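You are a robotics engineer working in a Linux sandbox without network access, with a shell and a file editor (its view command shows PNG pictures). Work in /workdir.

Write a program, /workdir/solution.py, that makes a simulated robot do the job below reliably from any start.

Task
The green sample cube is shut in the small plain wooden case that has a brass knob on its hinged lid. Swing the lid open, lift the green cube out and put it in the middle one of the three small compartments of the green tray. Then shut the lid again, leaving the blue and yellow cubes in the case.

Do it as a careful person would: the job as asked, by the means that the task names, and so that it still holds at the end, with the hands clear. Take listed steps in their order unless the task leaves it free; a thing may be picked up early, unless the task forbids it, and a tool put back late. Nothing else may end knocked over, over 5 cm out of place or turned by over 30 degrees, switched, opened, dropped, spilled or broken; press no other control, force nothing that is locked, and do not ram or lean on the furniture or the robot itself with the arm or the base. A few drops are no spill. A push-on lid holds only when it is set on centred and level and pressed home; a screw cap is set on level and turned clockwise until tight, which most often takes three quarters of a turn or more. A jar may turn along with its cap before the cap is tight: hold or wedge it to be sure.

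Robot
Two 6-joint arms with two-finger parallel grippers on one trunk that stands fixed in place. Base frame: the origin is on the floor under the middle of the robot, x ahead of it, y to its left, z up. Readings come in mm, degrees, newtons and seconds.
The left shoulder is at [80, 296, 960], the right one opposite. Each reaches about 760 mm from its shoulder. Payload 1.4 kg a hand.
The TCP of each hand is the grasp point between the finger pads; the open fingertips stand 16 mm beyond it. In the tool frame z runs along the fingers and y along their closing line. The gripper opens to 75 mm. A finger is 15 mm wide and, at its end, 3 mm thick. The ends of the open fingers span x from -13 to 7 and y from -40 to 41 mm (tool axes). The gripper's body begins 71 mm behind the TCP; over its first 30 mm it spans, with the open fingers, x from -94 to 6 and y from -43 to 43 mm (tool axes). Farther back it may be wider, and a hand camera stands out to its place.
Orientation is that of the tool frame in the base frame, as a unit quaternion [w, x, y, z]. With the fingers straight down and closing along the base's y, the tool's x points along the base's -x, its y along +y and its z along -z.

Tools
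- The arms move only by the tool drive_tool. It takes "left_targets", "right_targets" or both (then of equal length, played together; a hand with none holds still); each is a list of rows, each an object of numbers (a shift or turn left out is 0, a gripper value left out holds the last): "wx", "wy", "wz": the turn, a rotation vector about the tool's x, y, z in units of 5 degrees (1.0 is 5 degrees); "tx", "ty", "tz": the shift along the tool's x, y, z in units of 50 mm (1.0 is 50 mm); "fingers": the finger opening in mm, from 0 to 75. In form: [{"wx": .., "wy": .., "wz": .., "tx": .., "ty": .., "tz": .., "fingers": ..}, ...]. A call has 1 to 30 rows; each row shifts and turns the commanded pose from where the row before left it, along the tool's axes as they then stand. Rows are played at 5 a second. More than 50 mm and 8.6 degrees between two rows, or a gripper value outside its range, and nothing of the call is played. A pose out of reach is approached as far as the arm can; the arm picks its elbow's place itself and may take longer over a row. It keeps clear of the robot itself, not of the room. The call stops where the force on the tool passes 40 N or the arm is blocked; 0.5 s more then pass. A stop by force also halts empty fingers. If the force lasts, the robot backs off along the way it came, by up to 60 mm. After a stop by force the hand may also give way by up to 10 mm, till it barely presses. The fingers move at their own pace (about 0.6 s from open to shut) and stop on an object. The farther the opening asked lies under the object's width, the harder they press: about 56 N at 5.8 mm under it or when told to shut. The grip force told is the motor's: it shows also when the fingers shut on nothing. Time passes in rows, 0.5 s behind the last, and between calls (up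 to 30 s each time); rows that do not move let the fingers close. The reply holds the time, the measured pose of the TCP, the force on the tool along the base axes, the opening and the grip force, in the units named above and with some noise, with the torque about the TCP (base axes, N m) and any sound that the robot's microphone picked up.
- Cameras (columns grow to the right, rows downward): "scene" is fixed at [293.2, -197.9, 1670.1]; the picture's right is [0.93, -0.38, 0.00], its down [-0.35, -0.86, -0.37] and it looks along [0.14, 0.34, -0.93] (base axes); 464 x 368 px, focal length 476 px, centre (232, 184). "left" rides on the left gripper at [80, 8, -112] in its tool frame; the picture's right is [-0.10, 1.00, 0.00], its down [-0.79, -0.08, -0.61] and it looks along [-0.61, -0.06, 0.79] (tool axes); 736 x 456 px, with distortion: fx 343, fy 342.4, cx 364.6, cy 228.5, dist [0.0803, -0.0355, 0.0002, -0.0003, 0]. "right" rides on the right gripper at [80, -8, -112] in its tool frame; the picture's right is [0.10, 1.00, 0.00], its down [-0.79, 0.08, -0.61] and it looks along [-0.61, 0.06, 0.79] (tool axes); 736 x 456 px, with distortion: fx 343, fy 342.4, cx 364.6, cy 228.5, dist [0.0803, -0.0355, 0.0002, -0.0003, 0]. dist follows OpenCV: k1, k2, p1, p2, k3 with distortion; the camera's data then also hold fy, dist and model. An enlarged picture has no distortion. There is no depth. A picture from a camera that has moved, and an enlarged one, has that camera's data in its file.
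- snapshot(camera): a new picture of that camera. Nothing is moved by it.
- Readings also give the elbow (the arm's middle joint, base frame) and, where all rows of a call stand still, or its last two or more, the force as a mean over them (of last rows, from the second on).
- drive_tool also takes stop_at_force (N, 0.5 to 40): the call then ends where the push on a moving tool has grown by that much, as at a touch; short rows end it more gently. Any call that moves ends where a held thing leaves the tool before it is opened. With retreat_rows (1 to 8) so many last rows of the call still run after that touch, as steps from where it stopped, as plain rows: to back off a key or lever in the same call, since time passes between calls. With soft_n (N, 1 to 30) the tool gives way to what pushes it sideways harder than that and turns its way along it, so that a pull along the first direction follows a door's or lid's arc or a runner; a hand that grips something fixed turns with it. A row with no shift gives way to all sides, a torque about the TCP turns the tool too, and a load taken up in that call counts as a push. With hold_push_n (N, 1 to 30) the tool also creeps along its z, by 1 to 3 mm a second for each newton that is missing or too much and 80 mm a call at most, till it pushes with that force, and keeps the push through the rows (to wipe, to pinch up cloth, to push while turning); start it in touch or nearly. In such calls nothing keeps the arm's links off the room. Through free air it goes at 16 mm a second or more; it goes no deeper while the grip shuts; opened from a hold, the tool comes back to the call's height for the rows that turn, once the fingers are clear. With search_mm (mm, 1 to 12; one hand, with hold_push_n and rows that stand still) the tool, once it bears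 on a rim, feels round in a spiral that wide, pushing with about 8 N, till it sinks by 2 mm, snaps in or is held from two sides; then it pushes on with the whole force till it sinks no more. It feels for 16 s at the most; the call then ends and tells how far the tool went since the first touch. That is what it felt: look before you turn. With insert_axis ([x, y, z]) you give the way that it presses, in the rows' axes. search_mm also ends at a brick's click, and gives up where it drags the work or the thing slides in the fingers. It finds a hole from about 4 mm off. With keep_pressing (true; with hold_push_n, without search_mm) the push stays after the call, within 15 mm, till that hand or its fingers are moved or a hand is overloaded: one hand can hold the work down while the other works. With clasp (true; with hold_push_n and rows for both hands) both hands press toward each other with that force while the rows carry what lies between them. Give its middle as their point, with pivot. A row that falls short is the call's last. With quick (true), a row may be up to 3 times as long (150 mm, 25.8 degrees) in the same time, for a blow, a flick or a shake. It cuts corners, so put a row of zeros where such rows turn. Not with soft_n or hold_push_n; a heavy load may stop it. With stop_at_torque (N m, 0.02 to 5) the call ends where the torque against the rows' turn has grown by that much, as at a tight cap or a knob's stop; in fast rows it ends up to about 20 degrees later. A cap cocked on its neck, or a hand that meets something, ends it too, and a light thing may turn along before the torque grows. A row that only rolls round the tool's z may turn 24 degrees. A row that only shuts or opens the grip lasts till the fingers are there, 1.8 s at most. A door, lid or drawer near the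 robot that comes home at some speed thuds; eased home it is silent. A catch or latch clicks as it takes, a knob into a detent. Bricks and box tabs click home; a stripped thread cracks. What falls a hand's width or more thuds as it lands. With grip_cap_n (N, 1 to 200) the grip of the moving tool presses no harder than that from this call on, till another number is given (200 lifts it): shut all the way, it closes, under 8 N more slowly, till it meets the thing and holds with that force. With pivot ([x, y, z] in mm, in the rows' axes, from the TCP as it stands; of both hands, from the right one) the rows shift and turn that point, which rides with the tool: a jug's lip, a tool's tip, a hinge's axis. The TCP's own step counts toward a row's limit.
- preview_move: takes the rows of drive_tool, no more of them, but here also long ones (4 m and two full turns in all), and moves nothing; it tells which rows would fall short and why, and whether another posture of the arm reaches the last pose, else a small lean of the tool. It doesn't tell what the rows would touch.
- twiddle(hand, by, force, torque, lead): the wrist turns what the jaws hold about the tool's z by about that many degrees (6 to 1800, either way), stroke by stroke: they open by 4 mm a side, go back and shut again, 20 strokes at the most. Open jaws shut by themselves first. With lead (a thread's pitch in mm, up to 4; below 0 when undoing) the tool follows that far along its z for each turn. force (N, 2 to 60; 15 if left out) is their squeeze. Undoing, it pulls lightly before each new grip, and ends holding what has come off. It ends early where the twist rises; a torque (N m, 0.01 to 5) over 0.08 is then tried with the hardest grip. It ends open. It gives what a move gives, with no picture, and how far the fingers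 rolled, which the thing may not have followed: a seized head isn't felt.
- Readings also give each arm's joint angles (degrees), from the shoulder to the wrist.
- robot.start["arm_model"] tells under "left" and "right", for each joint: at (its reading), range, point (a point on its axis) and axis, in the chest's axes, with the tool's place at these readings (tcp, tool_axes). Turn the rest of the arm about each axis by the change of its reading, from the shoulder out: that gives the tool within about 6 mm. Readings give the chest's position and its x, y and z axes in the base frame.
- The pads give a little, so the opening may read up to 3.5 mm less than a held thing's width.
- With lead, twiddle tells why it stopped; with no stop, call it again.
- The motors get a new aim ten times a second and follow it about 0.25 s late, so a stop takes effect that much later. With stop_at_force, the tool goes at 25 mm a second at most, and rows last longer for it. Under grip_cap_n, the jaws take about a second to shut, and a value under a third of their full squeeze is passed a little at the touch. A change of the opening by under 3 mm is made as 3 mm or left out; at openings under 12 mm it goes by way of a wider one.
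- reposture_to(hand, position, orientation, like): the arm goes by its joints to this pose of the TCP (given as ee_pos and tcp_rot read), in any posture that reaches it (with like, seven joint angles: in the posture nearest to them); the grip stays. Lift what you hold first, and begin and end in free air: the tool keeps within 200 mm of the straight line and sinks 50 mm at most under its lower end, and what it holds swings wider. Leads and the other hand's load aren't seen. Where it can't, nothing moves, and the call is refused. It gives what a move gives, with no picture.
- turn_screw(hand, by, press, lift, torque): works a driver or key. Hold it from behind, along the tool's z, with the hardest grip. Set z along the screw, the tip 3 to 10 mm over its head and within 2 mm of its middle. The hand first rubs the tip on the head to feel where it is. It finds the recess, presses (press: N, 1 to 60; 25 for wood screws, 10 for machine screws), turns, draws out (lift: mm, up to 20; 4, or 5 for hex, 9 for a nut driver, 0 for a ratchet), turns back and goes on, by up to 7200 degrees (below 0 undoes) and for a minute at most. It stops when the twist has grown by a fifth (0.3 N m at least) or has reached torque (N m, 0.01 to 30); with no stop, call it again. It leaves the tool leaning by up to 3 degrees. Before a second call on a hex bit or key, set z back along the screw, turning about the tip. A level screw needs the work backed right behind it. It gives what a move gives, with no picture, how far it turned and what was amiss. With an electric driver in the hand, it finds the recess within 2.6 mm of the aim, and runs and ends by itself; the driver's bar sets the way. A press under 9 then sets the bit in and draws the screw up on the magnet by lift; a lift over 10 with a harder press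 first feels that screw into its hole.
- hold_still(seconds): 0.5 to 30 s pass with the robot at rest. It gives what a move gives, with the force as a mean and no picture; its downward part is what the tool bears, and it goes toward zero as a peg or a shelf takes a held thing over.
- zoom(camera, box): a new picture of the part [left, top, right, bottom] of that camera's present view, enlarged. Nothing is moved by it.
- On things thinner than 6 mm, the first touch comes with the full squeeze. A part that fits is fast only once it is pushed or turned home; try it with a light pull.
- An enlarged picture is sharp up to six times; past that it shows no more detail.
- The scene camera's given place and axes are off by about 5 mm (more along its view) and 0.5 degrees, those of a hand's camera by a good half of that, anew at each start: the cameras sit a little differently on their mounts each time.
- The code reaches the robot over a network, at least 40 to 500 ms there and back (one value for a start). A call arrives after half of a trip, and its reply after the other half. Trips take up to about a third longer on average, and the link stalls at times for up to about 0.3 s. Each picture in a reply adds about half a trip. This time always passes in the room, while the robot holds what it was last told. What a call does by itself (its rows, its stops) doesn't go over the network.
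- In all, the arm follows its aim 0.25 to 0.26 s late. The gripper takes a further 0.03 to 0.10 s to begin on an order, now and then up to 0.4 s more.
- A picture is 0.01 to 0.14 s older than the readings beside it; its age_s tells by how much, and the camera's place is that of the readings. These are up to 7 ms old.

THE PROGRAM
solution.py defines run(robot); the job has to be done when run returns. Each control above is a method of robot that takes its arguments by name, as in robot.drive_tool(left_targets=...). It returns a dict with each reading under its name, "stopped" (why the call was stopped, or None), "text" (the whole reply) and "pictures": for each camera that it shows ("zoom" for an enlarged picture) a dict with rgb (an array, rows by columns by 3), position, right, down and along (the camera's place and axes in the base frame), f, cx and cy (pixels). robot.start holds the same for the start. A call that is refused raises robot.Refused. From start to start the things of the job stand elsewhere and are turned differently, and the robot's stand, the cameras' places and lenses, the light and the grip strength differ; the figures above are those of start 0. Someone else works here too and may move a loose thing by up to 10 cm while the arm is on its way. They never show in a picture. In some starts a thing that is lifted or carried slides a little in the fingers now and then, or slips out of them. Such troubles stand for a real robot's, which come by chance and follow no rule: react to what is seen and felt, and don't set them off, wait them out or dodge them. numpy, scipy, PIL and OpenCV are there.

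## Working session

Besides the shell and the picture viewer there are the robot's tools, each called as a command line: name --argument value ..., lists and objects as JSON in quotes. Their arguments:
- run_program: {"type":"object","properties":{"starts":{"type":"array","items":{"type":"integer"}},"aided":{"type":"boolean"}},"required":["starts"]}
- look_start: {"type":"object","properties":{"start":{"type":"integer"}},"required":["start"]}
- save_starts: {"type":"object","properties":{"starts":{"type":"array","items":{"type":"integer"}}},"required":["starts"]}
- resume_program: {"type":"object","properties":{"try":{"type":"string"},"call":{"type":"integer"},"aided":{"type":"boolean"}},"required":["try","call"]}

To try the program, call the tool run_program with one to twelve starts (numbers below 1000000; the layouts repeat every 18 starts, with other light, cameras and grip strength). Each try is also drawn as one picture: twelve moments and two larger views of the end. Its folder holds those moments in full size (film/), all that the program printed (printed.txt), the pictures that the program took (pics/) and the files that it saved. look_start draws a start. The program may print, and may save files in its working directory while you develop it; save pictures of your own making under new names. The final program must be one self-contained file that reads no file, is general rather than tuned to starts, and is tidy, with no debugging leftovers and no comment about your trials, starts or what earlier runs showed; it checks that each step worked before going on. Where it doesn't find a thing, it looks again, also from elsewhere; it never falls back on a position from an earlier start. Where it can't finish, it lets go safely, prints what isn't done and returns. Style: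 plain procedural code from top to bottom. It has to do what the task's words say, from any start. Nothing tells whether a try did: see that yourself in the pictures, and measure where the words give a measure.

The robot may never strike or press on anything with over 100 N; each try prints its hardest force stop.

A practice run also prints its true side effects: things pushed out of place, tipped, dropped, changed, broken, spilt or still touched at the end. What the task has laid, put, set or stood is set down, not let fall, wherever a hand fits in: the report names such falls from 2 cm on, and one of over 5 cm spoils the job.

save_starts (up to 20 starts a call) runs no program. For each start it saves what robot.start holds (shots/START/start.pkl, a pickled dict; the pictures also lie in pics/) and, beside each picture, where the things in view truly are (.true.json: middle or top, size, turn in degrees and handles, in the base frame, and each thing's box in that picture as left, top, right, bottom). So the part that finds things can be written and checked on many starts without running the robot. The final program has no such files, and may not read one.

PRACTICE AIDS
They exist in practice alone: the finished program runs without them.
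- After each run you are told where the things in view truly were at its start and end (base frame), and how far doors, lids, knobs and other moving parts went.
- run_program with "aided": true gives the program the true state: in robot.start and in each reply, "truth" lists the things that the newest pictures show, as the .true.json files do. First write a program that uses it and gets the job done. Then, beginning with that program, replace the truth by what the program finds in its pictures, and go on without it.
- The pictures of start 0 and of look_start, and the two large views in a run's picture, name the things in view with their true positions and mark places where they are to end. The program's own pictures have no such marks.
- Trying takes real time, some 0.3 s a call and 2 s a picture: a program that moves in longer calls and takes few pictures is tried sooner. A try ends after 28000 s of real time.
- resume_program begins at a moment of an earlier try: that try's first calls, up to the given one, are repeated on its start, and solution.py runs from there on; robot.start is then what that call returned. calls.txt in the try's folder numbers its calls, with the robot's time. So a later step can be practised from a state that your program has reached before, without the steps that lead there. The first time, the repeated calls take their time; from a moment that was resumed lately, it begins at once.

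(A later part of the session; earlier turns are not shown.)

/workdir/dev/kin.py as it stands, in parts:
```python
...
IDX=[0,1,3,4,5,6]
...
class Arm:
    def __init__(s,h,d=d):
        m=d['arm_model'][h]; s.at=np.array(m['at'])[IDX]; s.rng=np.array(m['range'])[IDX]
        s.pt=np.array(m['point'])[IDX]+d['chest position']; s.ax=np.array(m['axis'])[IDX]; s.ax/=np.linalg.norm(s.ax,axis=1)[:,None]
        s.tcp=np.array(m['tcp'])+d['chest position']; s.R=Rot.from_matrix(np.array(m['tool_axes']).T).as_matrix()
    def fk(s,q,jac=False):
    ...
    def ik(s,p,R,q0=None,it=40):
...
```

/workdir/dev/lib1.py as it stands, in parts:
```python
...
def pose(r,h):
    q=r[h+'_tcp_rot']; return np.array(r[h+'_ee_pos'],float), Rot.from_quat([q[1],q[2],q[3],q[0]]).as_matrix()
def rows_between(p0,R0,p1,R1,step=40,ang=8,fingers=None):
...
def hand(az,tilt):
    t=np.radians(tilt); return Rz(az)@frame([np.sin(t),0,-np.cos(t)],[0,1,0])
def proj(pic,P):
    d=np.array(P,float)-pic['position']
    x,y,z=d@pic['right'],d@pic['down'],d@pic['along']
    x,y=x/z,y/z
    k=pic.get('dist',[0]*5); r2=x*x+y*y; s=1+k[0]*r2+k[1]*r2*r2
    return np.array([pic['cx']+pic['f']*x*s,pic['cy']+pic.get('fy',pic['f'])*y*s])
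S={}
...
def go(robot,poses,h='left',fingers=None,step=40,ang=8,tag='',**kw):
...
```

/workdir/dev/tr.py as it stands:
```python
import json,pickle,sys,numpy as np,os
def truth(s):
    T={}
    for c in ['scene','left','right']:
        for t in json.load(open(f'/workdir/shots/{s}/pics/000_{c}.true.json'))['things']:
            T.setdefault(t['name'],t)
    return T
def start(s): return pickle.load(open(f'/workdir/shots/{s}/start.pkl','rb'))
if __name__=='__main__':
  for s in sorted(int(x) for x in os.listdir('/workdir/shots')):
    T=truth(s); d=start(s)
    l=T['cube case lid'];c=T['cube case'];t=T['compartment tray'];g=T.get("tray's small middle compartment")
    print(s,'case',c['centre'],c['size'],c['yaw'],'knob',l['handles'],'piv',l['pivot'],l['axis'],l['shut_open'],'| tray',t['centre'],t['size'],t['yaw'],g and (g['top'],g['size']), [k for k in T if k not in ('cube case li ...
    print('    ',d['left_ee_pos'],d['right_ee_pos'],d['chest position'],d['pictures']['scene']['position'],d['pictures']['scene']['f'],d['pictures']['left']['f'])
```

View /workdir/dev/m.png

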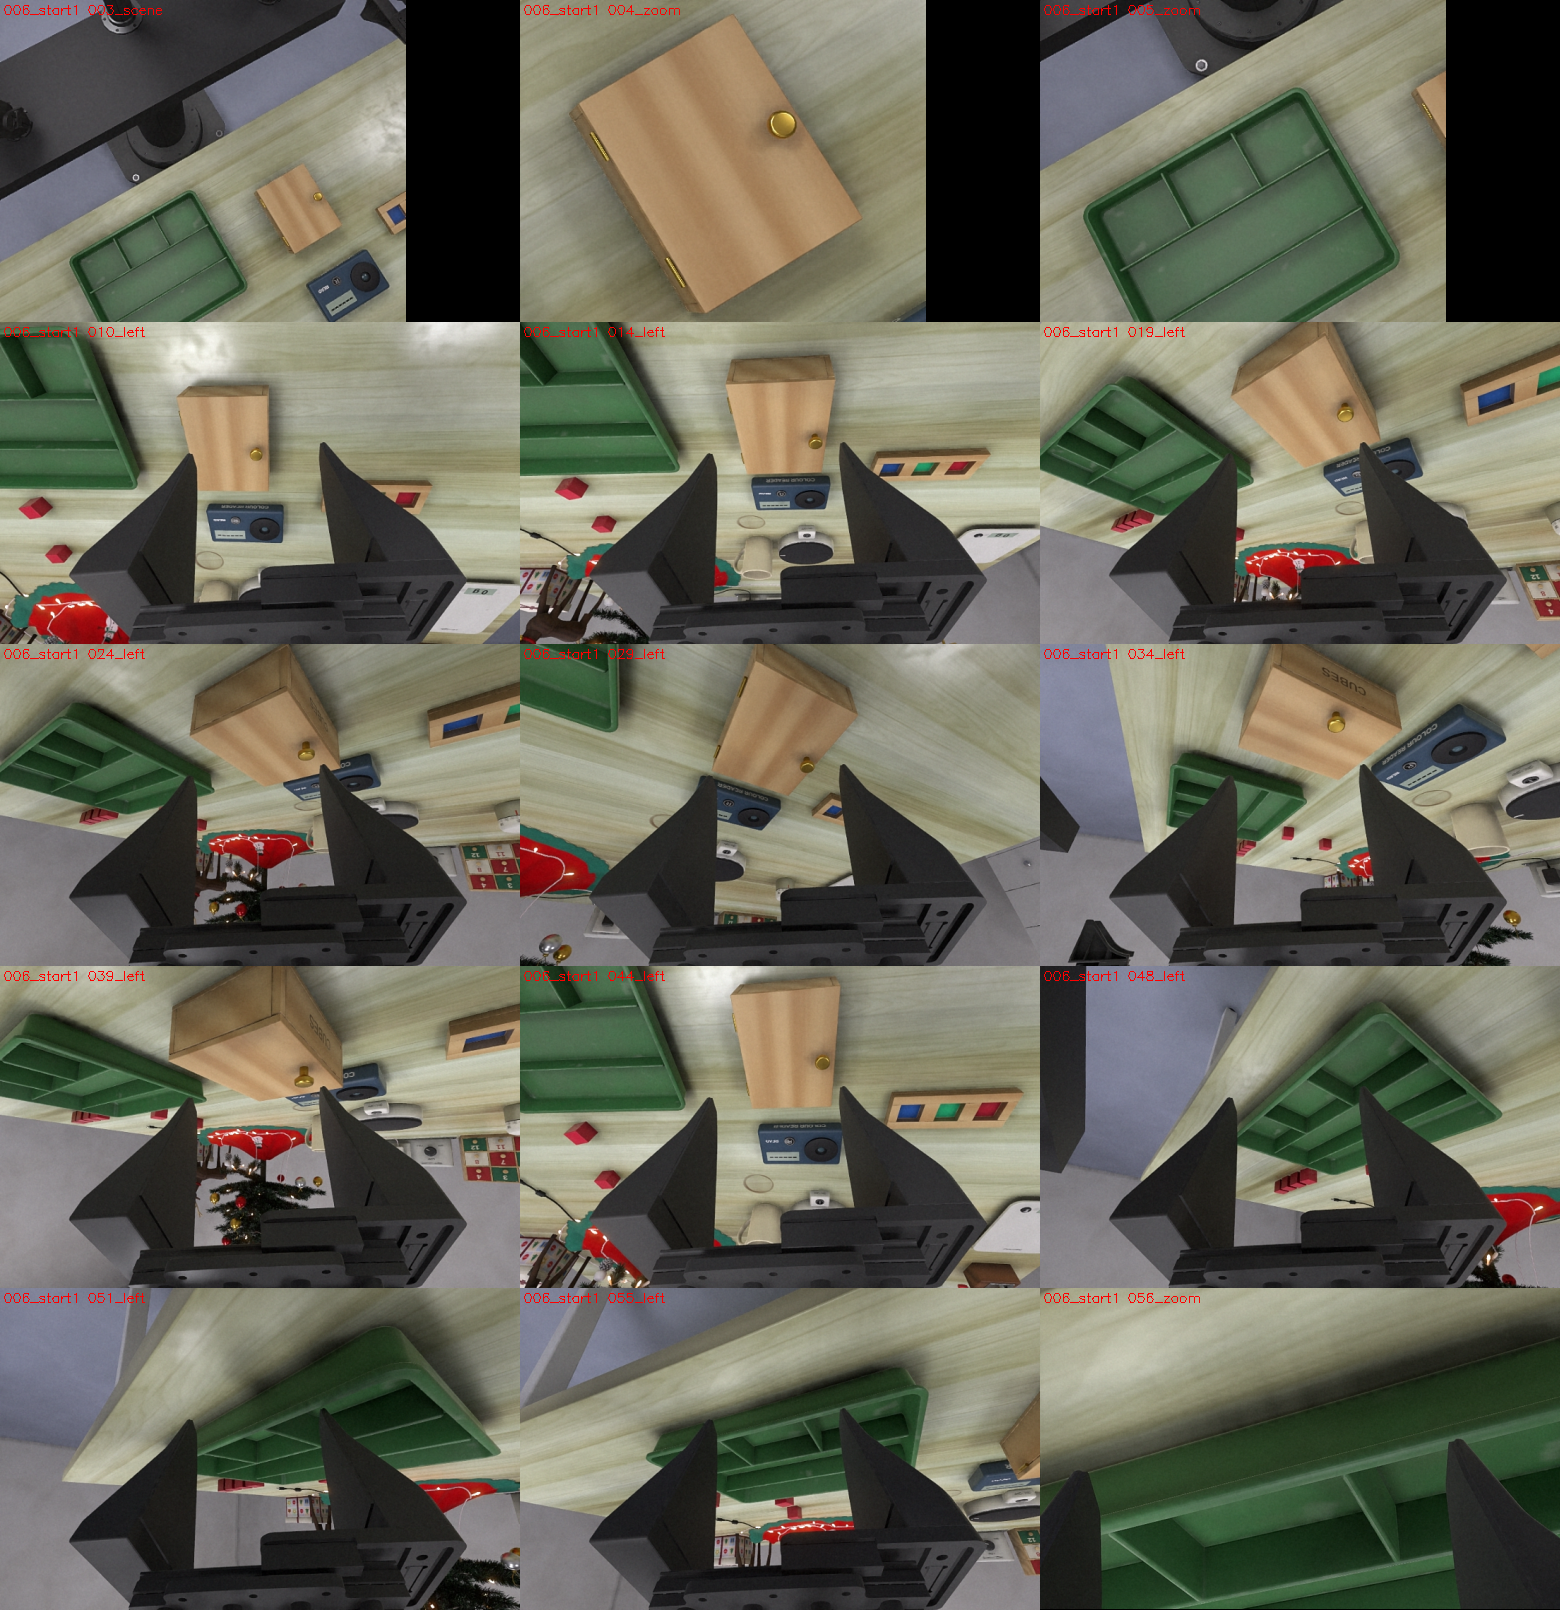

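```bash
cd /workdir/dev; cat > col.py <<'E'
from tr import *; from lib1 import *
rows={}
for s in sorted(int(x) for x in os.listdir('/workdir/shots')):
    T=truth(s); d=start(s); c=np.array(T['cube case lid']['centre']); t=np.array(T['compartment tray']['centre'])
    for cam in ['scene','left','right']:
        pic=d['pictures'][cam]; im=cv2.GaussianBlur(pic['rgb'].astype(np.float32),(0,0),1.5)
        for n,P in [('lid',c+[0,-10,4]),('lid',c+[-40,10,4]),('table',c+[-30,130,-52]),('table',c+[-130,-50,-52]),('tray',t+[-73,0,-13]),('tray',t+[0,60,-13]),('knob',c+[0,41,22])]:
            u=proj(pic,P).round().astype(int)
            if 0<=u[0]<im.shape[1] and 0<=u[1]<im.shape[0]:
                v=im[u[1],u[0]]+4
                if v.max()-v.min()>12: rows.setdefault((n,cam=='scene'),[]).append([v.mean(),100*np.log(v[0]/v[1]),100*np.log(v[2]/v[1])])
for k,v in sorted(rows.items()):
    print(k,len(v),np.percentile(v,[0,5,50,95,100],axis=0).T.round().astype(int).tolist())
L=pickle.load(open('/workdir/runs/005_start0/log.pkl','rb'))
im=L[-5]['pic']['rgb'];print([ (l['cam'],l['pic']['rgb'].shape) for l in L])
def feat(rgb):
    v=cv2.GaussianBlur(rgb.astype(np.float32),(0,0),1)+4
    return np.log(v[...,0]/v[...,1]),np.log(v[...,2]/v[...,1])
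out=[]
for im in [L[9]['pic']['rgb'],L[10]['pic']['rgb'],pickle.load(open('/workdir/runs/006_start1/log.pkl','rb'))[6]['pic']['rgb']]:
    im=cv2.resize(im,(520,340));a,b=feat(im)
    out.append(np.hstack([im[...,::-1]]+[cv2.applyColorMap(np.clip(128+x*k,0,255).astype(np.uint8),cv2.COLORMAP_JET) for x,k in [(a,250),(b,150)]]))
cv2.imwrite('m.png',np.vstack(out))
E
python3 col.py
```

```text
('knob', False) 44 [[62, 75, 127, 193, 212], [-1, 9, 19, 27, 31], [-91, -85, -36, -21, -19]]
('knob', True) 38 [[107, 109, 142, 190, 215], [0, 3, 16, 22, 25], [-88, -80, -53, -24, -14]]
('lid', False) 89 [[110, 124, 161, 197, 214], [8, 12, 19, 27, 29], [-37, -36, -28, -21, -17]]
('lid', True) 76 [[118, 127, 166, 204, 230], [5, 12, 18, 24, 28], [-34, -33, -27, -19, -15]]
('table', False) 118 [[62, 137, 175, 210, 230], [-10, -8, -1, 9, 21], [-37, -22, -14, -8, -4]]
('table', True) 58 [[99, 139, 187, 219, 249], [-15, -6, -1, 3, 7], [-20, -19, -12, -4, 12]]
('tray', False) 127 [[24, 31, 85, 116, 149], [-81, -69, -38, -24, -9], [-71, -63, -33, -22, -17]]
('tray', True) 75 [[71, 87, 116, 141, 149], [-39, -34, -24, -17, -13], [-33, -28, -20, -13, -7]]
[('left', (456, 736, 3)), ('left', (456, 736, 3)), ('left', (456, 736, 3)), ('left', (456, 736, 3)), ('scene', (368, 464, 3)), ('left', (456, 736, 3)), ('scene', (368, 464, 3)), ('left', (456, 736, 3)), ('scene', (368, 464, 3)), ('left', (456, 736, 3)), ('scene', (368, 464, 3)), ('left', (456, 736, 3)), ('scene', (368, 464, 3)), ('left', (456, 736, 3)), ('left', (454, 736, 3))]
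```

View /workdir/dev/m.png

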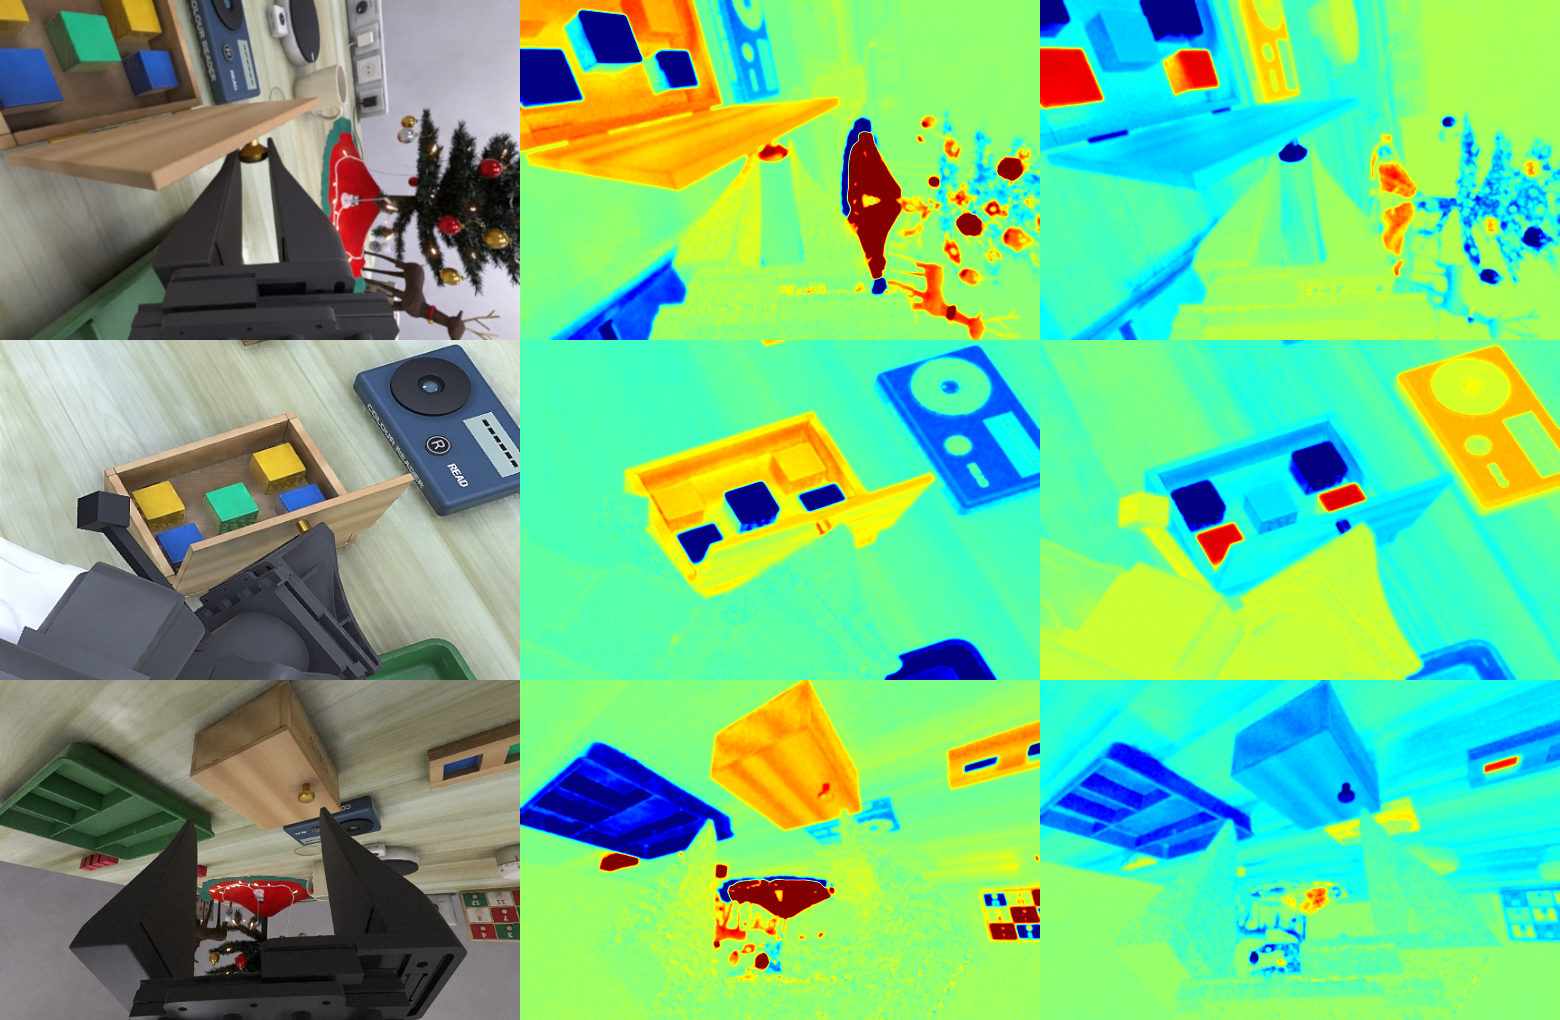

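```bash
cd /workdir/dev; cat > vis.py <<'E'
import numpy as np, cv2, itertools
from scipy.spatial.transform import Rotation as Rot
from scipy.ndimage import map_coordinates, gaussian_filter1d
def rigid(R=np.eye(3),p=(0,0,0)):
    T=np.eye(4);T[:3,:3]=R;T[:3,3]=p;return T
def turn(axis,deg): return rigid(Rot.from_euler(axis,deg,degrees=True).as_matrix())
def shift(x,y,z): return rigid(p=(x,y,z))
def apply(T,P): return np.asarray(P,float)@T[:3,:3].T+T[:3,3]
def nudge(T,v): return T@rigid(Rot.from_rotvec(v[3:6],degrees=True).as_matrix(),v[:3])
def box(*spans): return np.array(list(itertools.product(*spans)),float)
def view_of(pic):
    rgb=np.ascontiguousarray(pic['rgb'])
    K=np.array([[pic['f'],0,pic['cx']],[0,pic.get('fy',pic['f']),pic['cy']],[0,0,1.]])
    K[:2,2]-=0.5
    if 'dist' in pic: rgb=cv2.undistort(rgb,K,np.array(pic['dist'],float))
    R=Rot.from_matrix(np.column_stack([pic['right'],pic['down'],pic['along']])).as_matrix()
    v=cv2.GaussianBlur(rgb.astype(np.float32),(0,0),0.8)+4
    red=np.log(v[...,0]/v[...,1]); blue=np.log(v[...,2]/v[...,1]); light=v.mean(axis=2)
    plain=(light>90)&(np.abs(red)<0.12)
    red-=np.median(red[plain]) if plain.mean()>0.05 else 0
    return dict(rgb=v,K=K,T=rigid(R,pic['position']),red=red,blue=blue,light=light,
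        wood=np.clip(red/0.18,0,1),green=np.clip(-red/0.25,0,1),dark=((light<75)&(np.abs(red)<0.13)).astype(np.float32))
def project(view,P):
    q=apply(np.linalg.inv(view['T']),P)@view['K'].T
    return q[...,:2]/np.maximum(q[...,2:],1)
def outline(view,parts,T,gap=5):
    hulls=[]
    for P in parts:
        u=project(view,apply(T,P)).astype(np.float32); i=cv2.convexHull(u,returnPoints=False)[:,0]; hulls.append((i,u[i]))
    out=[]
    H,W=view['red'].shape
    for k,(idx,u) in enumerate(hulls):
        for j in range(len(idx)):
            a,b=u[j],u[(j+1)%len(u)]; L=np.linalg.norm(b-a)
            if L<1.5: continue
            n=np.array([b[1]-a[1],a[0]-b[0]])/L
            m=int(np.clip(L/gap,1,60))
            for s in (np.arange(m)+.5)/m: out.append((k,idx[j],idx[(j+1)%len(u)],s,*n))
    o=np.array(out); off=np.cumsum([0]+[len(P) for P in parts]); k=o[:,0].astype(int)
    A=off[k]+o[:,1].astype(int);B=off[k]+o[:,2].astype(int);s=o[:,3:4];n=o[:,4:]
    V=np.vstack(parts); u=project(view,apply(T,V[A]*(1-s)+V[B]*s))
    ok=(u>4).all(1)&(u<[W-5,H-5]).all(1)
    for j,(_,h) in enumerate(hulls):
        ok&=[kk==j or cv2.pointPolygonTest(h,tuple(map(float,p)),True)<-2 for kk,p in zip(k,u)]
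    return A[ok],B[ok],s[ok],n[ok]
def sample(im,pts): return map_coordinates(im,[pts[...,1],pts[...,0]],order=1,mode='nearest')
def fit(view,shape,T0,colour,sigma,x0=(),reach=(30,20,12,8,5,3,3),draw=None):
    x=np.zeros(len(sigma)); sigma=np.array(sigma,float)
    place=lambda x:(shape(*(np.array(x0)+x[6:])),nudge(T0,x))
    for r in reach:
        parts,T=place(x); A,B,s,n=outline(view,parts,T)
        if len(A)<8: return T0,x*0,0
        def pix(x):
            parts,T=place(x);V=np.vstack(parts);return project(view,apply(T,V[A]*(1-s)+V[B]*s))
        u=pix(x); d=np.arange(-r-3,r+3.1,0.5); pts=u[:,None]+d[None,:,None]*n[:,None]
        fall=-gaussian_filter1d(sample(view[colour],pts),2,axis=1,order=1)
        i=np.argmax(fall*(np.abs(d)<=r)*(1-0.5*(d/r)**2),axis=1); rows=np.arange(len(u))
        g=sum(gaussian_filter1d(sample(view['rgb'][...,c],pts),1.5,axis=1,order=1)**2 for c in range(3))
        w=g*np.exp(-0.5*((d[None]-d[i][:,None])/1.0)**2); w=w**2
        e=(w*d).sum(1)/(w.sum(1)+1e-9)
        free=sample(view['dark'],u+(e[:,None]+3)*n)<0.5
        ok=(fall[rows,i]>0.05)&free
        J=np.column_stack([((pix(x+0.01*v)-u)*n).sum(1)/0.01 for v in np.eye(len(x))])
        dx=np.zeros(len(x))
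        for c in (r,r/2,r/4,r/4):
            w=ok/(1+((e-J@dx)/max(c,0.7))**2)**2/(0.15*r)**2/6
            dx=np.linalg.solve(J.T@(w[:,None]*J)+np.diag(sigma**-2),J.T@(w*e)-x/sigma**2)
        x+=dx
    res=e-J@dx; good=ok&(np.abs(res)<1.2)
    if draw is not None:
        for p,gd,o in zip(pix(x),good,ok): cv2.circle(draw,tuple(np.round(p).astype(int)),1,(0,255,0) if gd else (255,0,0) if o else (0,0,255),-1)
    return place(x)[1],np.r_[x[:6],np.array(x0)+x[6:]],(good.sum(),free.sum(),np.sqrt(np.mean(res[good]**2)))
def ring(r,z,n=16,c=(0,0)):
    a=np.arange(n)*2*np.pi/n; return np.column_stack([c[0]+r*np.cos(a),c[1]+r*np.sin(a),np.full(n,z)])
def rounded(a,b,r,z):
    t=np.radians(np.linspace(0,90,5)); q=np.column_stack([a-r+r*np.cos(t),b-r+r*np.sin(t),np.full(5,z)])
    return np.vstack([q*[sx,sy,1] for sx in (1,-1) for sy in (1,-1)])
E
cat > t1.py <<'E'
from vis import *; import pickle
np.set_printoptions(precision=1,suppress=True,linewidth=200)
ims=[]
for s in [1,2,3,4]:
    L=pickle.load(open(f'/workdir/runs/006_start{s}/log.pkl','rb'))
    T={t['name']:t for t in L[0]['truth']}
    c=T['cube case']['centre']; T0=shift(c[0],c[1],806)
    t=T['compartment tray']['centre']; T1=shift(t[0],t[1],785)
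    for i,l in enumerate(L[:-1]):
        v=view_of(l['pic']); dr=np.clip(v['rgb'],0,255).astype(np.uint8)
        if l['tag']=='tray' or i==2:
            T_,x,sc=fit(v,lambda:[np.vstack([rounded(120,150,18,-1),rounded(120,150,18,-4),rounded(110,140,12,-35)])],T1,'green',[20,20,20,5,5,5],draw=dr,reach=(40,30,20,12,8,5,3,3)); Tt=T1
        else:
            T_,x,sc=fit(v,lambda:[box((-75,75),(-58,58),(-56,0))],T0,'wood',[20,20,20,5,5,5] if l['cam']=='left' else [20,20,20,.5,.5,5],draw=dr,reach=(40,30,20,12,8,5,3,3)); Tt=T0
        E=Tt@np.linalg.inv(T_); p=np.array(l['r']['left_ee_pos'])
        print(s,i,l['cam'],x,np.array(sc),'| tcp true-read',apply(E,p)-p,Rot.from_matrix(E[:3,:3]).as_rotvec(degrees=True))
        if s==2: ims.append(cv2.resize(dr,(520,322),interpolation=cv2.INTER_AREA)[...,::-1])
ims=ims[1:13]
cv2.imwrite('m.png',np.vstack([np.hstack(ims[i:i+3]) for i in range(0,12,3)]))
E
time python3 t1.py
```

```text
1 0 scene [-3.1 -1.4 -2.3  0.1 -0.   0.8] [56.  57.   0.3] | tcp true-read [7.2 5.2 1.8] [-0.1  0.  -0.8]
1 1 scene [-3.3 -2.3 -1.1  0.5 -0.1  0.6] [196.  196.    0.2] | tcp true-read [ 6.7  6.7 -1.2] [-0.5  0.1 -0.6]
1 2 scene [-0.  -2.3  4.5 -0.1  0.   0.6] [148.  148.    0.2] | tcp true-read [ 6.4  4.3 -4. ] [ 0.1 -0.  -0.6]
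1 3 left [ 5.1  1.2 -0.6  2.7 -2.7 -3.7] [82.  83.   0.2] | tcp true-read [0.6 2.1 2.3] [-2.7  2.7  3.7]
1 4 left [ 9.6 -4.3 10.1  3.  -3.7 -2.2] [ 99.  105.    0.2] | tcp true-read [ 0.1  7.6 -2.6] [-3.   3.7  2.2]
1 5 left [ 8.3  2.2  4.   3.5 -4.2 -1.6] [94.  94.   0.2] | tcp true-read [ 0.8  3.9 -0.2] [-3.5  4.2  1.6]
1 6 left [ 7.4  1.7  6.2  3.7 -3.9 -0.5] [90.  90.   0.3] | tcp true-read [-0.9  3.9 -2. ] [-3.7  3.9  0.5]
1 7 left [ 9.1 -7.5  8.4  2.7 -3.9 -2.7] [115.  117.    0.3] | tcp true-read [ 2.1 10.4 -1.2] [-2.7  3.9  2.7]
1 8 left [ 7.5  6.4 -2.4  3.4 -3.6 -2.2] [92.  92.   0.2] | tcp true-read [-2.2 -1.1  1.8] [-3.4  3.6  2.2]
1 9 left [ 3.7 -1.2  6.7  3.7 -3.4  0.2] [95.  96.   0.3] | tcp true-read [ 0.4  5.8 -4.4] [-3.7  3.4 -0.2]
1 10 left [ 8.9 -0.7  2.1  2.5 -3.3 -3.1] [114.  119.    0.3] | tcp true-read [1.3 5.6 0.9] [-2.5  3.3  3.1]
1 11 left [ -1.9 -16.8  21.1   0.4  -5.   -1.1] [74.  74.   0.2] | tcp true-read [ 8.  14.2 -7.1] [-0.4  5.   1.1]
1 12 left [ -1.8 -15.3  20.7  -0.2  -4.7  -0.5] [ 90.  124.    0.3] | tcp true-read [ 2.3 13.9 -8.5] [0.2 4.7 0.5]
1 13 left [ -7.5 -20.3  23.9  -0.4  -4.6  -1.8] [74.  79.   0.3] | tcp true-read [ 9.9 13.8 -8.3] [0.4 4.6 1.8]Traceback (most recent call last):
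  File "/workdir/dev/t1.py", line 7, in <module>
    c=T['cube case']['centre']; T0=shift(c[0],c[1],806)
      ~^^^^^^^^^^^^^
KeyError: 'cube case'

real	0m1.216s
user	0m1.265s
sys	0m0.144s
```

View /workdir/dev/m.png

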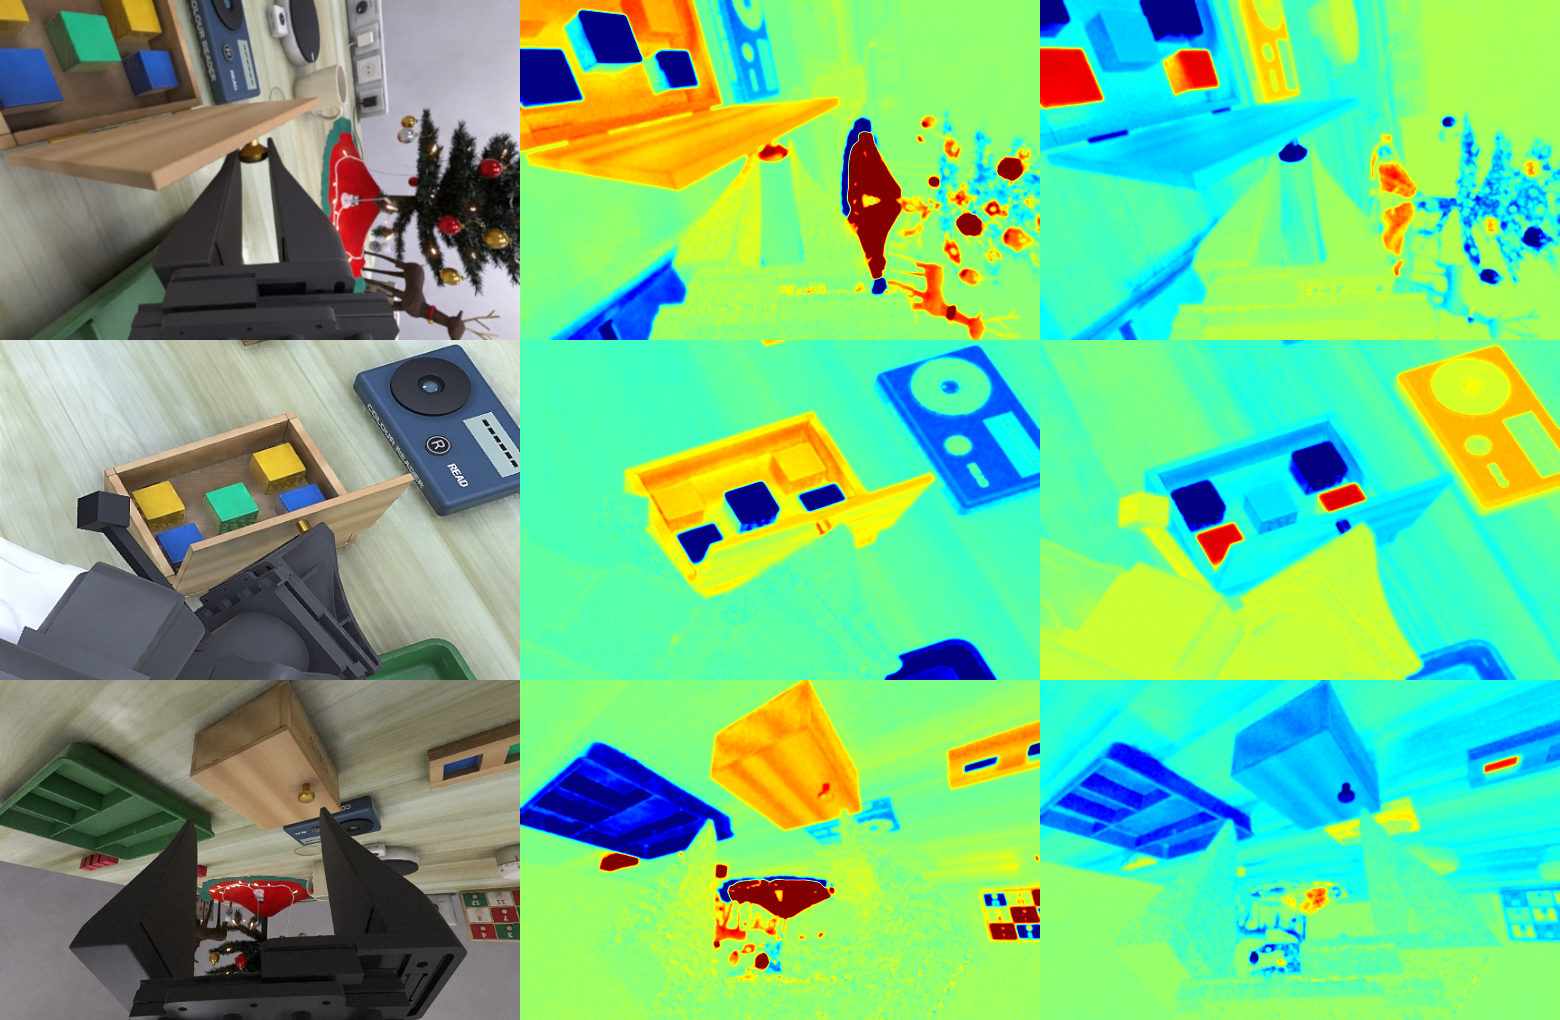

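```bash
cd /workdir/dev; sed -i "s/T={t\['name'\]:t for t in L\[0\]\['truth'\]}/T={t['name']:t for l in L for t in l['truth']}/" t1.py
python3 - <<'E'
s=open('t1.py').read()
s=s.replace("print(s,i,l['cam'],x,np.array(sc),'| tcp true-read',apply(E,p)-p,Rot.from_matrix(E[:3,:3]).as_rotvec(degrees=True))","q=l['r']['left_tcp_rot'];R=Rot.from_quat(q[1:]+q[:1]).as_matrix();w=Rot.from_matrix(E[:3,:3]).as_rotvec(degrees=True)\n        print(s,i,x[:3] if i<3 else '',np.array(sc),*(('world',apply(E,p)-p,w,'tool',R.T@(apply(E,p)-p),R.T@w) if i>2 else ()))")
open('t1.py','w').write(s)
E
python3 t1.py | tail -42
```

```text
2 0 [ 5.5 -1.8 -2.2] [51.  51.   0.2]
2 1 [ 6.7 -0.9 -5.2] [177.  177.    0.3]
2 2 [ 4.9 -2.8  3.5] [167.  167.    0.2]
2 3  [67.  68.   0.2] world [0.3 0.3 0.1] [-0.6  1.1  1.6] tool [-0.3  0.3 -0.1] [ 0.6  1.1 -1.6]
2 4  [91.  96.   0.3] world [-0.8  1.2 -3.1] [-0.8  1.   1.4] tool [1.9 1.2 2.7] [ 0.3  1.  -1.6]
2 5  [115.  115.    0.2] world [-1.1 -0.6 -1.7] [-0.9  1.7  1.1] tool [ 1.2 -1.1  1.4] [ 1.1  1.1 -1.6]
2 6  [107.  107.    0.2] world [-1.8  0.3 -2.7] [-1.4  1.8  0.7] tool [ 2.9 -0.6  1.2] [ 1.3  0.9 -1.8]
2 7  [112.  114.    0.2] world [ 3.1  1.7 -2.4] [-0.4  1.5  1.6] tool [-2.5 -0.   3.5] [-0.9  1.5 -1.4]
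2 8  [105.  105.    0.3] world [-2.9  1.  -2.3] [-1.4  1.5  1. ] tool [ 3.1 -2.   1.2] [ 1.4 -0.4 -1.8]
2 9  [108.  108.    0.3] world [-1.6  1.6 -4.2] [-1.5  1.4  0.6] tool [4.5 0.6 1.5] [ 1.   0.5 -1.8]
2 10  [90.  93.   0.3] world [-2.  -0.1 -3.3] [-0.5  0.9  1.6] tool [ 2.8 -0.2  2.7] [ 0.1  0.7 -1.7]
2 11  [83.  86.   0.2] world [ 0.7  5.3 -7.9] [0.4 1.3 0.9] tool [6.3 4.2 5.8] [ 0.4  1.1 -1.1]
2 12  [ 95.  104.    0.3] world [ 1.   4.  -8.3] [0.5 1.6 0.9] tool [7.  3.5 5. ] [-0.   1.5 -1.2]
2 13  [82.  86.   0.4] world [ 3.6  4.1 -8.3] [0.6 1.2 1.3] tool [2.5 5.1 8.2] [-0.8  1.3 -1. ]
3 0 [ 1.6  2.5 -5.6] [58.  60.   0.3]
3 1 [ 1.6  1.8 -4.5] [190.  190.    0.2]
3 2 [0.  1.9 1.9] [143.  143.    0.2]
3 3  [72.  72.   0.2] world [-6.9 -1.   3.6] [-0.2 -0.3  1.3] tool [ 6.8 -1.1 -3.7] [ 0.2 -0.4 -1.3]
3 4  [87.  92.   0.2] world [-6.2 -1.3  1.7] [-0.5  0.5  1.2] tool [ 5.3 -1.3 -3.7] [ 0.1  0.5 -1.3]
3 5  [101.  101.    0.2] world [-6.8  1.1  3.2] [-0.4  0.7  1. ] tool [ 4.9 -2.4 -5.3] [ 0.3  0.4 -1.2]
3 6  [102.  102.    0.2] world [-8.4  2.5  1.7] [-0.9  0.6  0.8] tool [ 6.1 -2.1 -6.2] [ 0.5  0.1 -1.3]
3 7  [112.  114.    0.2] world [-2.5 -3.2  2.5] [-0.5  0.6  1.3] tool [ 2.7 -1.6 -3.6] [-0.4  0.7 -1.3]
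3 8  [103.  103.    0.3] world [-6.1  7.   2.2] [-1.   0.5  0.8] tool [ 7.3 -1.7 -5.8] [ 0.5 -0.6 -1.2]
3 9  [109.  109.    0.3] world [-8.   4.3 -0.7] [-1.1  0.3  0.7] tool [ 7.  -0.2 -5.8] [ 0.3 -0.3 -1.2]
3 10  [107.  109.    0.3] world [-7.1 -0.   2.5] [-0.4 -0.2  1.3] tool [ 6.6 -0.9 -3.6] [ 0.1 -0.3 -1.3]
3 11  [72.  74.   0.2] world [-2.2  7.1 -2.2] [-0.3  0.8  0.6] tool [ 7.1  2.9 -0.9] [ 0.5  0.3 -0.9]
3 12  [89.  99.   0.3] world [-5.3  4.5 -3.1] [-0.1  0.8  0.9] tool [ 7.3 -0.6 -2.1] [-0.1  0.5 -1.1]
3 13  [79.  87.   0.4] world [-4.6  2.1 -3.1] [-0.1  0.6  1.2] tool [6.  0.4 0.2] [-0.3  0.5 -1.2]
4 0 [ 2.9  2.8 -6.7] [55.  55.   0.3]
4 1 [ 2.2  1.9 -4.6] [188.  188.    0.2]
4 2 [0.1 1.4 1.4] [201.  201.    0.2]
4 3  [78.  79.   0.2] world [1.1 4.8 3.7] [ 0.4  1.3 -1.6] tool [-1.2  4.8 -3.7] [-0.4  1.3  1.6]
4 4  [90.  95.   0.2] world [0.8 6.4 1. ] [ 1.5  1.7 -1.6] tool [-1.1  6.4 -0.7] [-0.9  1.7  2. ]
4 5  [114.  114.    0.2] world [1.4 4.2 2.5] [ 0.8  2.1 -1.8] tool [-0.   4.4 -2.6] [1.  2.2 1.6]
4 6  [114.  114.    0.2] world [0.4 4.2 0. ] [ 0.8  2.1 -1.6] tool [ 1.4  3.9 -1. ] [1.2 2.2 1.2]
4 7  [103.  106.    0.3] world [2.1 5.7 2.9] [ 2.2  2.2 -1.3] tool [-5.4  3.9 -1.1] [-2.4  0.9  2.3]
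4 8  [106.  108.    0.3] world [2.3 3.8 1.6] [-0.1  2.1 -1.9] tool [ 1.2  3.8 -2.4] [2.5 1.  1. ]
4 9  [76.  76.   0.2] world [ 0.3  5.7 -3. ] [ 1.   1.3 -1.3] tool [4.  5.  0.2] [0.8 1.6 1.1]
4 10  [87.  92.   0.2] world [2.2 4.3 1.2] [ 1.2  1.2 -1.5] tool [-2.   4.4 -1.1] [-0.8  1.4  1.6]
4 11  [103.  108.    0.3] world [ 8.   9.7 -4.6] [ 2.8  0.1 -1.5] tool [ 3.5 12.5  3.1] [-1.1  2.3  2. ]
4 12  [105.  128.    0.3] world [ 4.  10.8 -5.9] [ 3.6 -0.2 -1. ] tool [ 7.7 10.4  1.4] [-1.4  2.5  2.5]
4 13  [82.  89.   0.3] world [ 9.7 11.4 -4.8] [ 3.7 -0.2 -1.3] tool [-2.2 14.1  6.7] [-2.4  1.1  2.9]
```

View /workdir/dev/m.png

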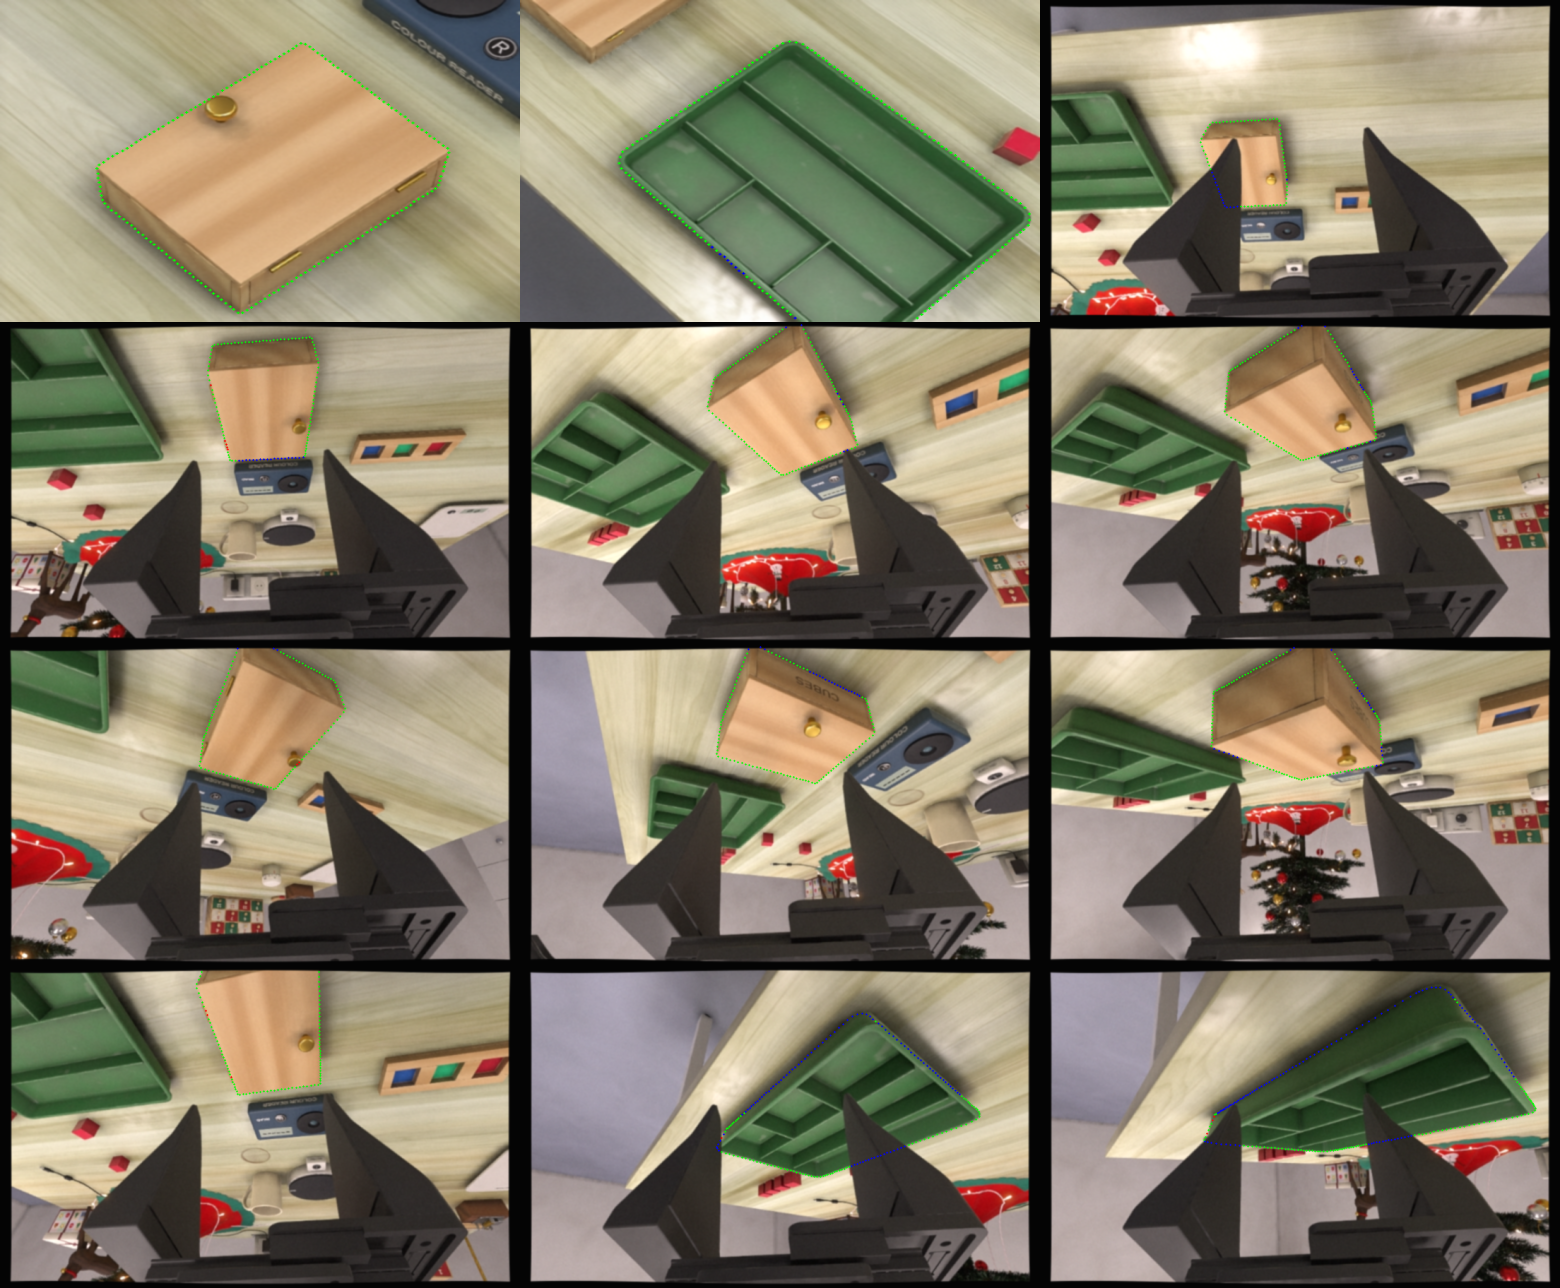

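```bash
cd /workdir; cat dev/lib1.py > solution.py; sed -n '/^IDX/,/^def frame/p' dev/kin.py | sed '$d' | sed 's/def __init__(s,h,d=d)/def __init__(s,h,d)/' >> solution.py; cat >> solution.py <<'E'
import sys
def run(robot):
    sys.stdout=open('dbg.txt','w')
    r=S['r']=robot.start; A=Arm('left',r)
    T={t['name']:t for t in r['truth']}
    k=np.array(T['cube case lid']['handles'][0])
    go(robot,[(np.array([250,-480,1010.]),hand(0,0))],h='right')
    p,R=pose(S['r'],'left'); p1,R1=k+[-30,0,80],hand(-25,42)
    go(robot,[(p1,R1)]); qc,_=A.ik(p1,R1,it=100)
    rec=[]
    def step(dq,hold=0,n=1):
        nonlocal qc
        a=A.fk(qc); b=A.fk(qc+dq); qc=qc+dq
        r=S['r']=robot.drive_tool(left_targets=rows_between(*a,*b,step=40/n)+[{}]*hold)
        qm,_=A.ik(*pose(r,'left'),qc,it=100)
        rec.append((qc.copy(),qm,np.array(r['left_joint angles'])[IDX],r['t'],r['left_wrist_force']))
    step(np.zeros(6)); step(np.zeros(6),10)
    for sgn in [1]*10+[-1]*16+[1]*12: step(sgn*np.array([.15,.15,.15,.15,.15,.15]))
    step(np.zeros(6),10)
    for sgn in [-1,1,1,-1,-1,1]: step(sgn*np.array([2,-2,2,2,2,2.])); step(np.zeros(6))
    pickle.dump(rec,open('rec.pkl','wb')); sys.stdout.flush()
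E
cd dev; cat > fing.py <<'E'
from tr import *; from vis import *
out=[]
for s,h in [(3,'left'),(7,'left'),(10,'right')]:
    d=start(s); v=view_of(d['pictures'][h]); q=d[h+'_tcp_rot']; T=rigid(Rot.from_quat(q[1:]+q[:1]).as_matrix(),d[h+'_ee_pos'])
    row=[]
    for y in (-37.5,37.5):
        X,Z=np.meshgrid(np.arange(-60,20,.3),np.arange(25,-50,-.3))
        u=project(v,apply(T,np.stack([X,X*0+y,Z],-1))).astype(np.float32)
        im=np.clip(cv2.remap(v['rgb'],u[...,0],u[...,1],1)*1.5,0,255).astype(np.uint8)
        for x in range(-60,20,10): im[:,int((x+60)/.3)]=(255,0,0) if x==0 else (0,120,255)
        for z in range(20,-50,-10): im[int((25-z)/.3)]=(255,0,0) if z==0 else (0,120,255)
        row.append(im)
    out.append(np.vstack(row))
cv2.imwrite('m.png',np.hstack(out)[...,::-1])
E
python3 fing.py
```

```text
(no output)
```

run_program --starts '[2,7]' --aided true

```text
start 2: the program ran to its end; ended at 56 s after 55 calls; force stops 0; side effects: none; picture: runs/007_start2/film.png
truly, at the start (base frame, mm): cube case lid middle [590.0, 171.0, 802.0], turned to -0.0 degrees (shut 0.0, open 105.0); tray's small middle compartment top [487.0, -150.0, 754.0], turned -90.0 degrees; cube case middle [590.0, 170.0, 774.0], turned 180.0 degrees; compartment tray middle [560.0, -150.0, 767.0], turned -90.0 degrees
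truly, at the end (base frame, mm): cube case lid middle [590.0, 171.0, 802.0], turned to -0.0 degrees (shut 0.0, open 105.0); tray's small middle compartment top [487.0, -150.0, 754.0], turned -90.0 degrees; cube case middle [590.0, 170.0, 774.0], turned 180.0 degrees; read key middle [758.0, 162.0, 776.0], slid to -0.0 (shut 0.0, open 2.0); colour reader middle [780.0, 180.0, 765.0], turned -90.0 degrees; sorting board middle [710.0, 410.0, 758.0], turned -90.0 degrees; compartment tray middle [560.0, -150.0, 767.0], turned -90.0 degrees; turntable key middle [954.0, 220.0, 772.0], slid to -0.0 (shut 0.0, open 2.0)
truly, parts that move: cube case lid turns from 0 (shut) to 105 (open) degrees: -0 at the start, -0 to -0 on the way, -0 at the end; read key slides from 0 (shut) to 2 (open) mm: -0 at the start, -0 to -0 on the way, -0 at the end; turntable key slides from 0 (shut) to 2 (open) mm: -0 at the start, -0 to -0 on the way, -0 at the end

start 7: the program ran to its end; ended at 52 s after 55 calls; force stops 0; side effects: none; picture: runs/007_start7/film.png
truly, at the start (base frame, mm): cube case lid middle [540.0, 121.0, 802.0], turned to -0.0 degrees (shut 0.0, open 105.0); tray's small middle compartment top [437.0, -200.0, 754.0], turned -90.0 degrees; cube case middle [540.0, 120.0, 774.0], turned -180.0 degrees; compartment tray middle [510.0, -200.0, 767.0], turned -90.0 degrees
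truly, at the end (base frame, mm): cube case lid middle [540.0, 121.0, 802.0], turned to -0.0 degrees (shut 0.0, open 105.0); tray's small middle compartment top [437.0, -200.0, 754.0], turned -90.0 degrees; cube case middle [540.0, 120.0, 774.0], turned -180.0 degrees; read key middle [708.0, 112.0, 776.0], slid to -0.0 (shut 0.0, open 2.0); colour reader middle [730.0, 130.0, 765.0], turned -90.0 degrees; sorting board middle [660.0, 360.0, 758.0], turned -90.0 degrees; compartment tray middle [510.0, -200.0, 767.0], turned -90.0 degrees; turntable key middle [904.0, 170.0, 772.0], slid to -0.0 (shut 0.0, open 2.0); cube middle [624.0, -469.0, 765.0], turned -90.0 degrees; cube middle [624.0, -508.0, 765.0], turned -87.0 degrees; cube middle [626.0, -431.0, 765.0], turned -96.0 degrees
truly, parts that move: cube case lid turns from 0 (shut) to 105 (open) degrees: -0 at the start, -0 to -0 on the way, -0 at the end; read key slides from 0 (shut) to 2 (open) mm: -0 at the start, -0 to -0 on the way, -0 at the end; turntable key slides from 0 (shut) to 2 (open) mm: -0 at the start, -0 to -0 on the way, -0 at the end
```

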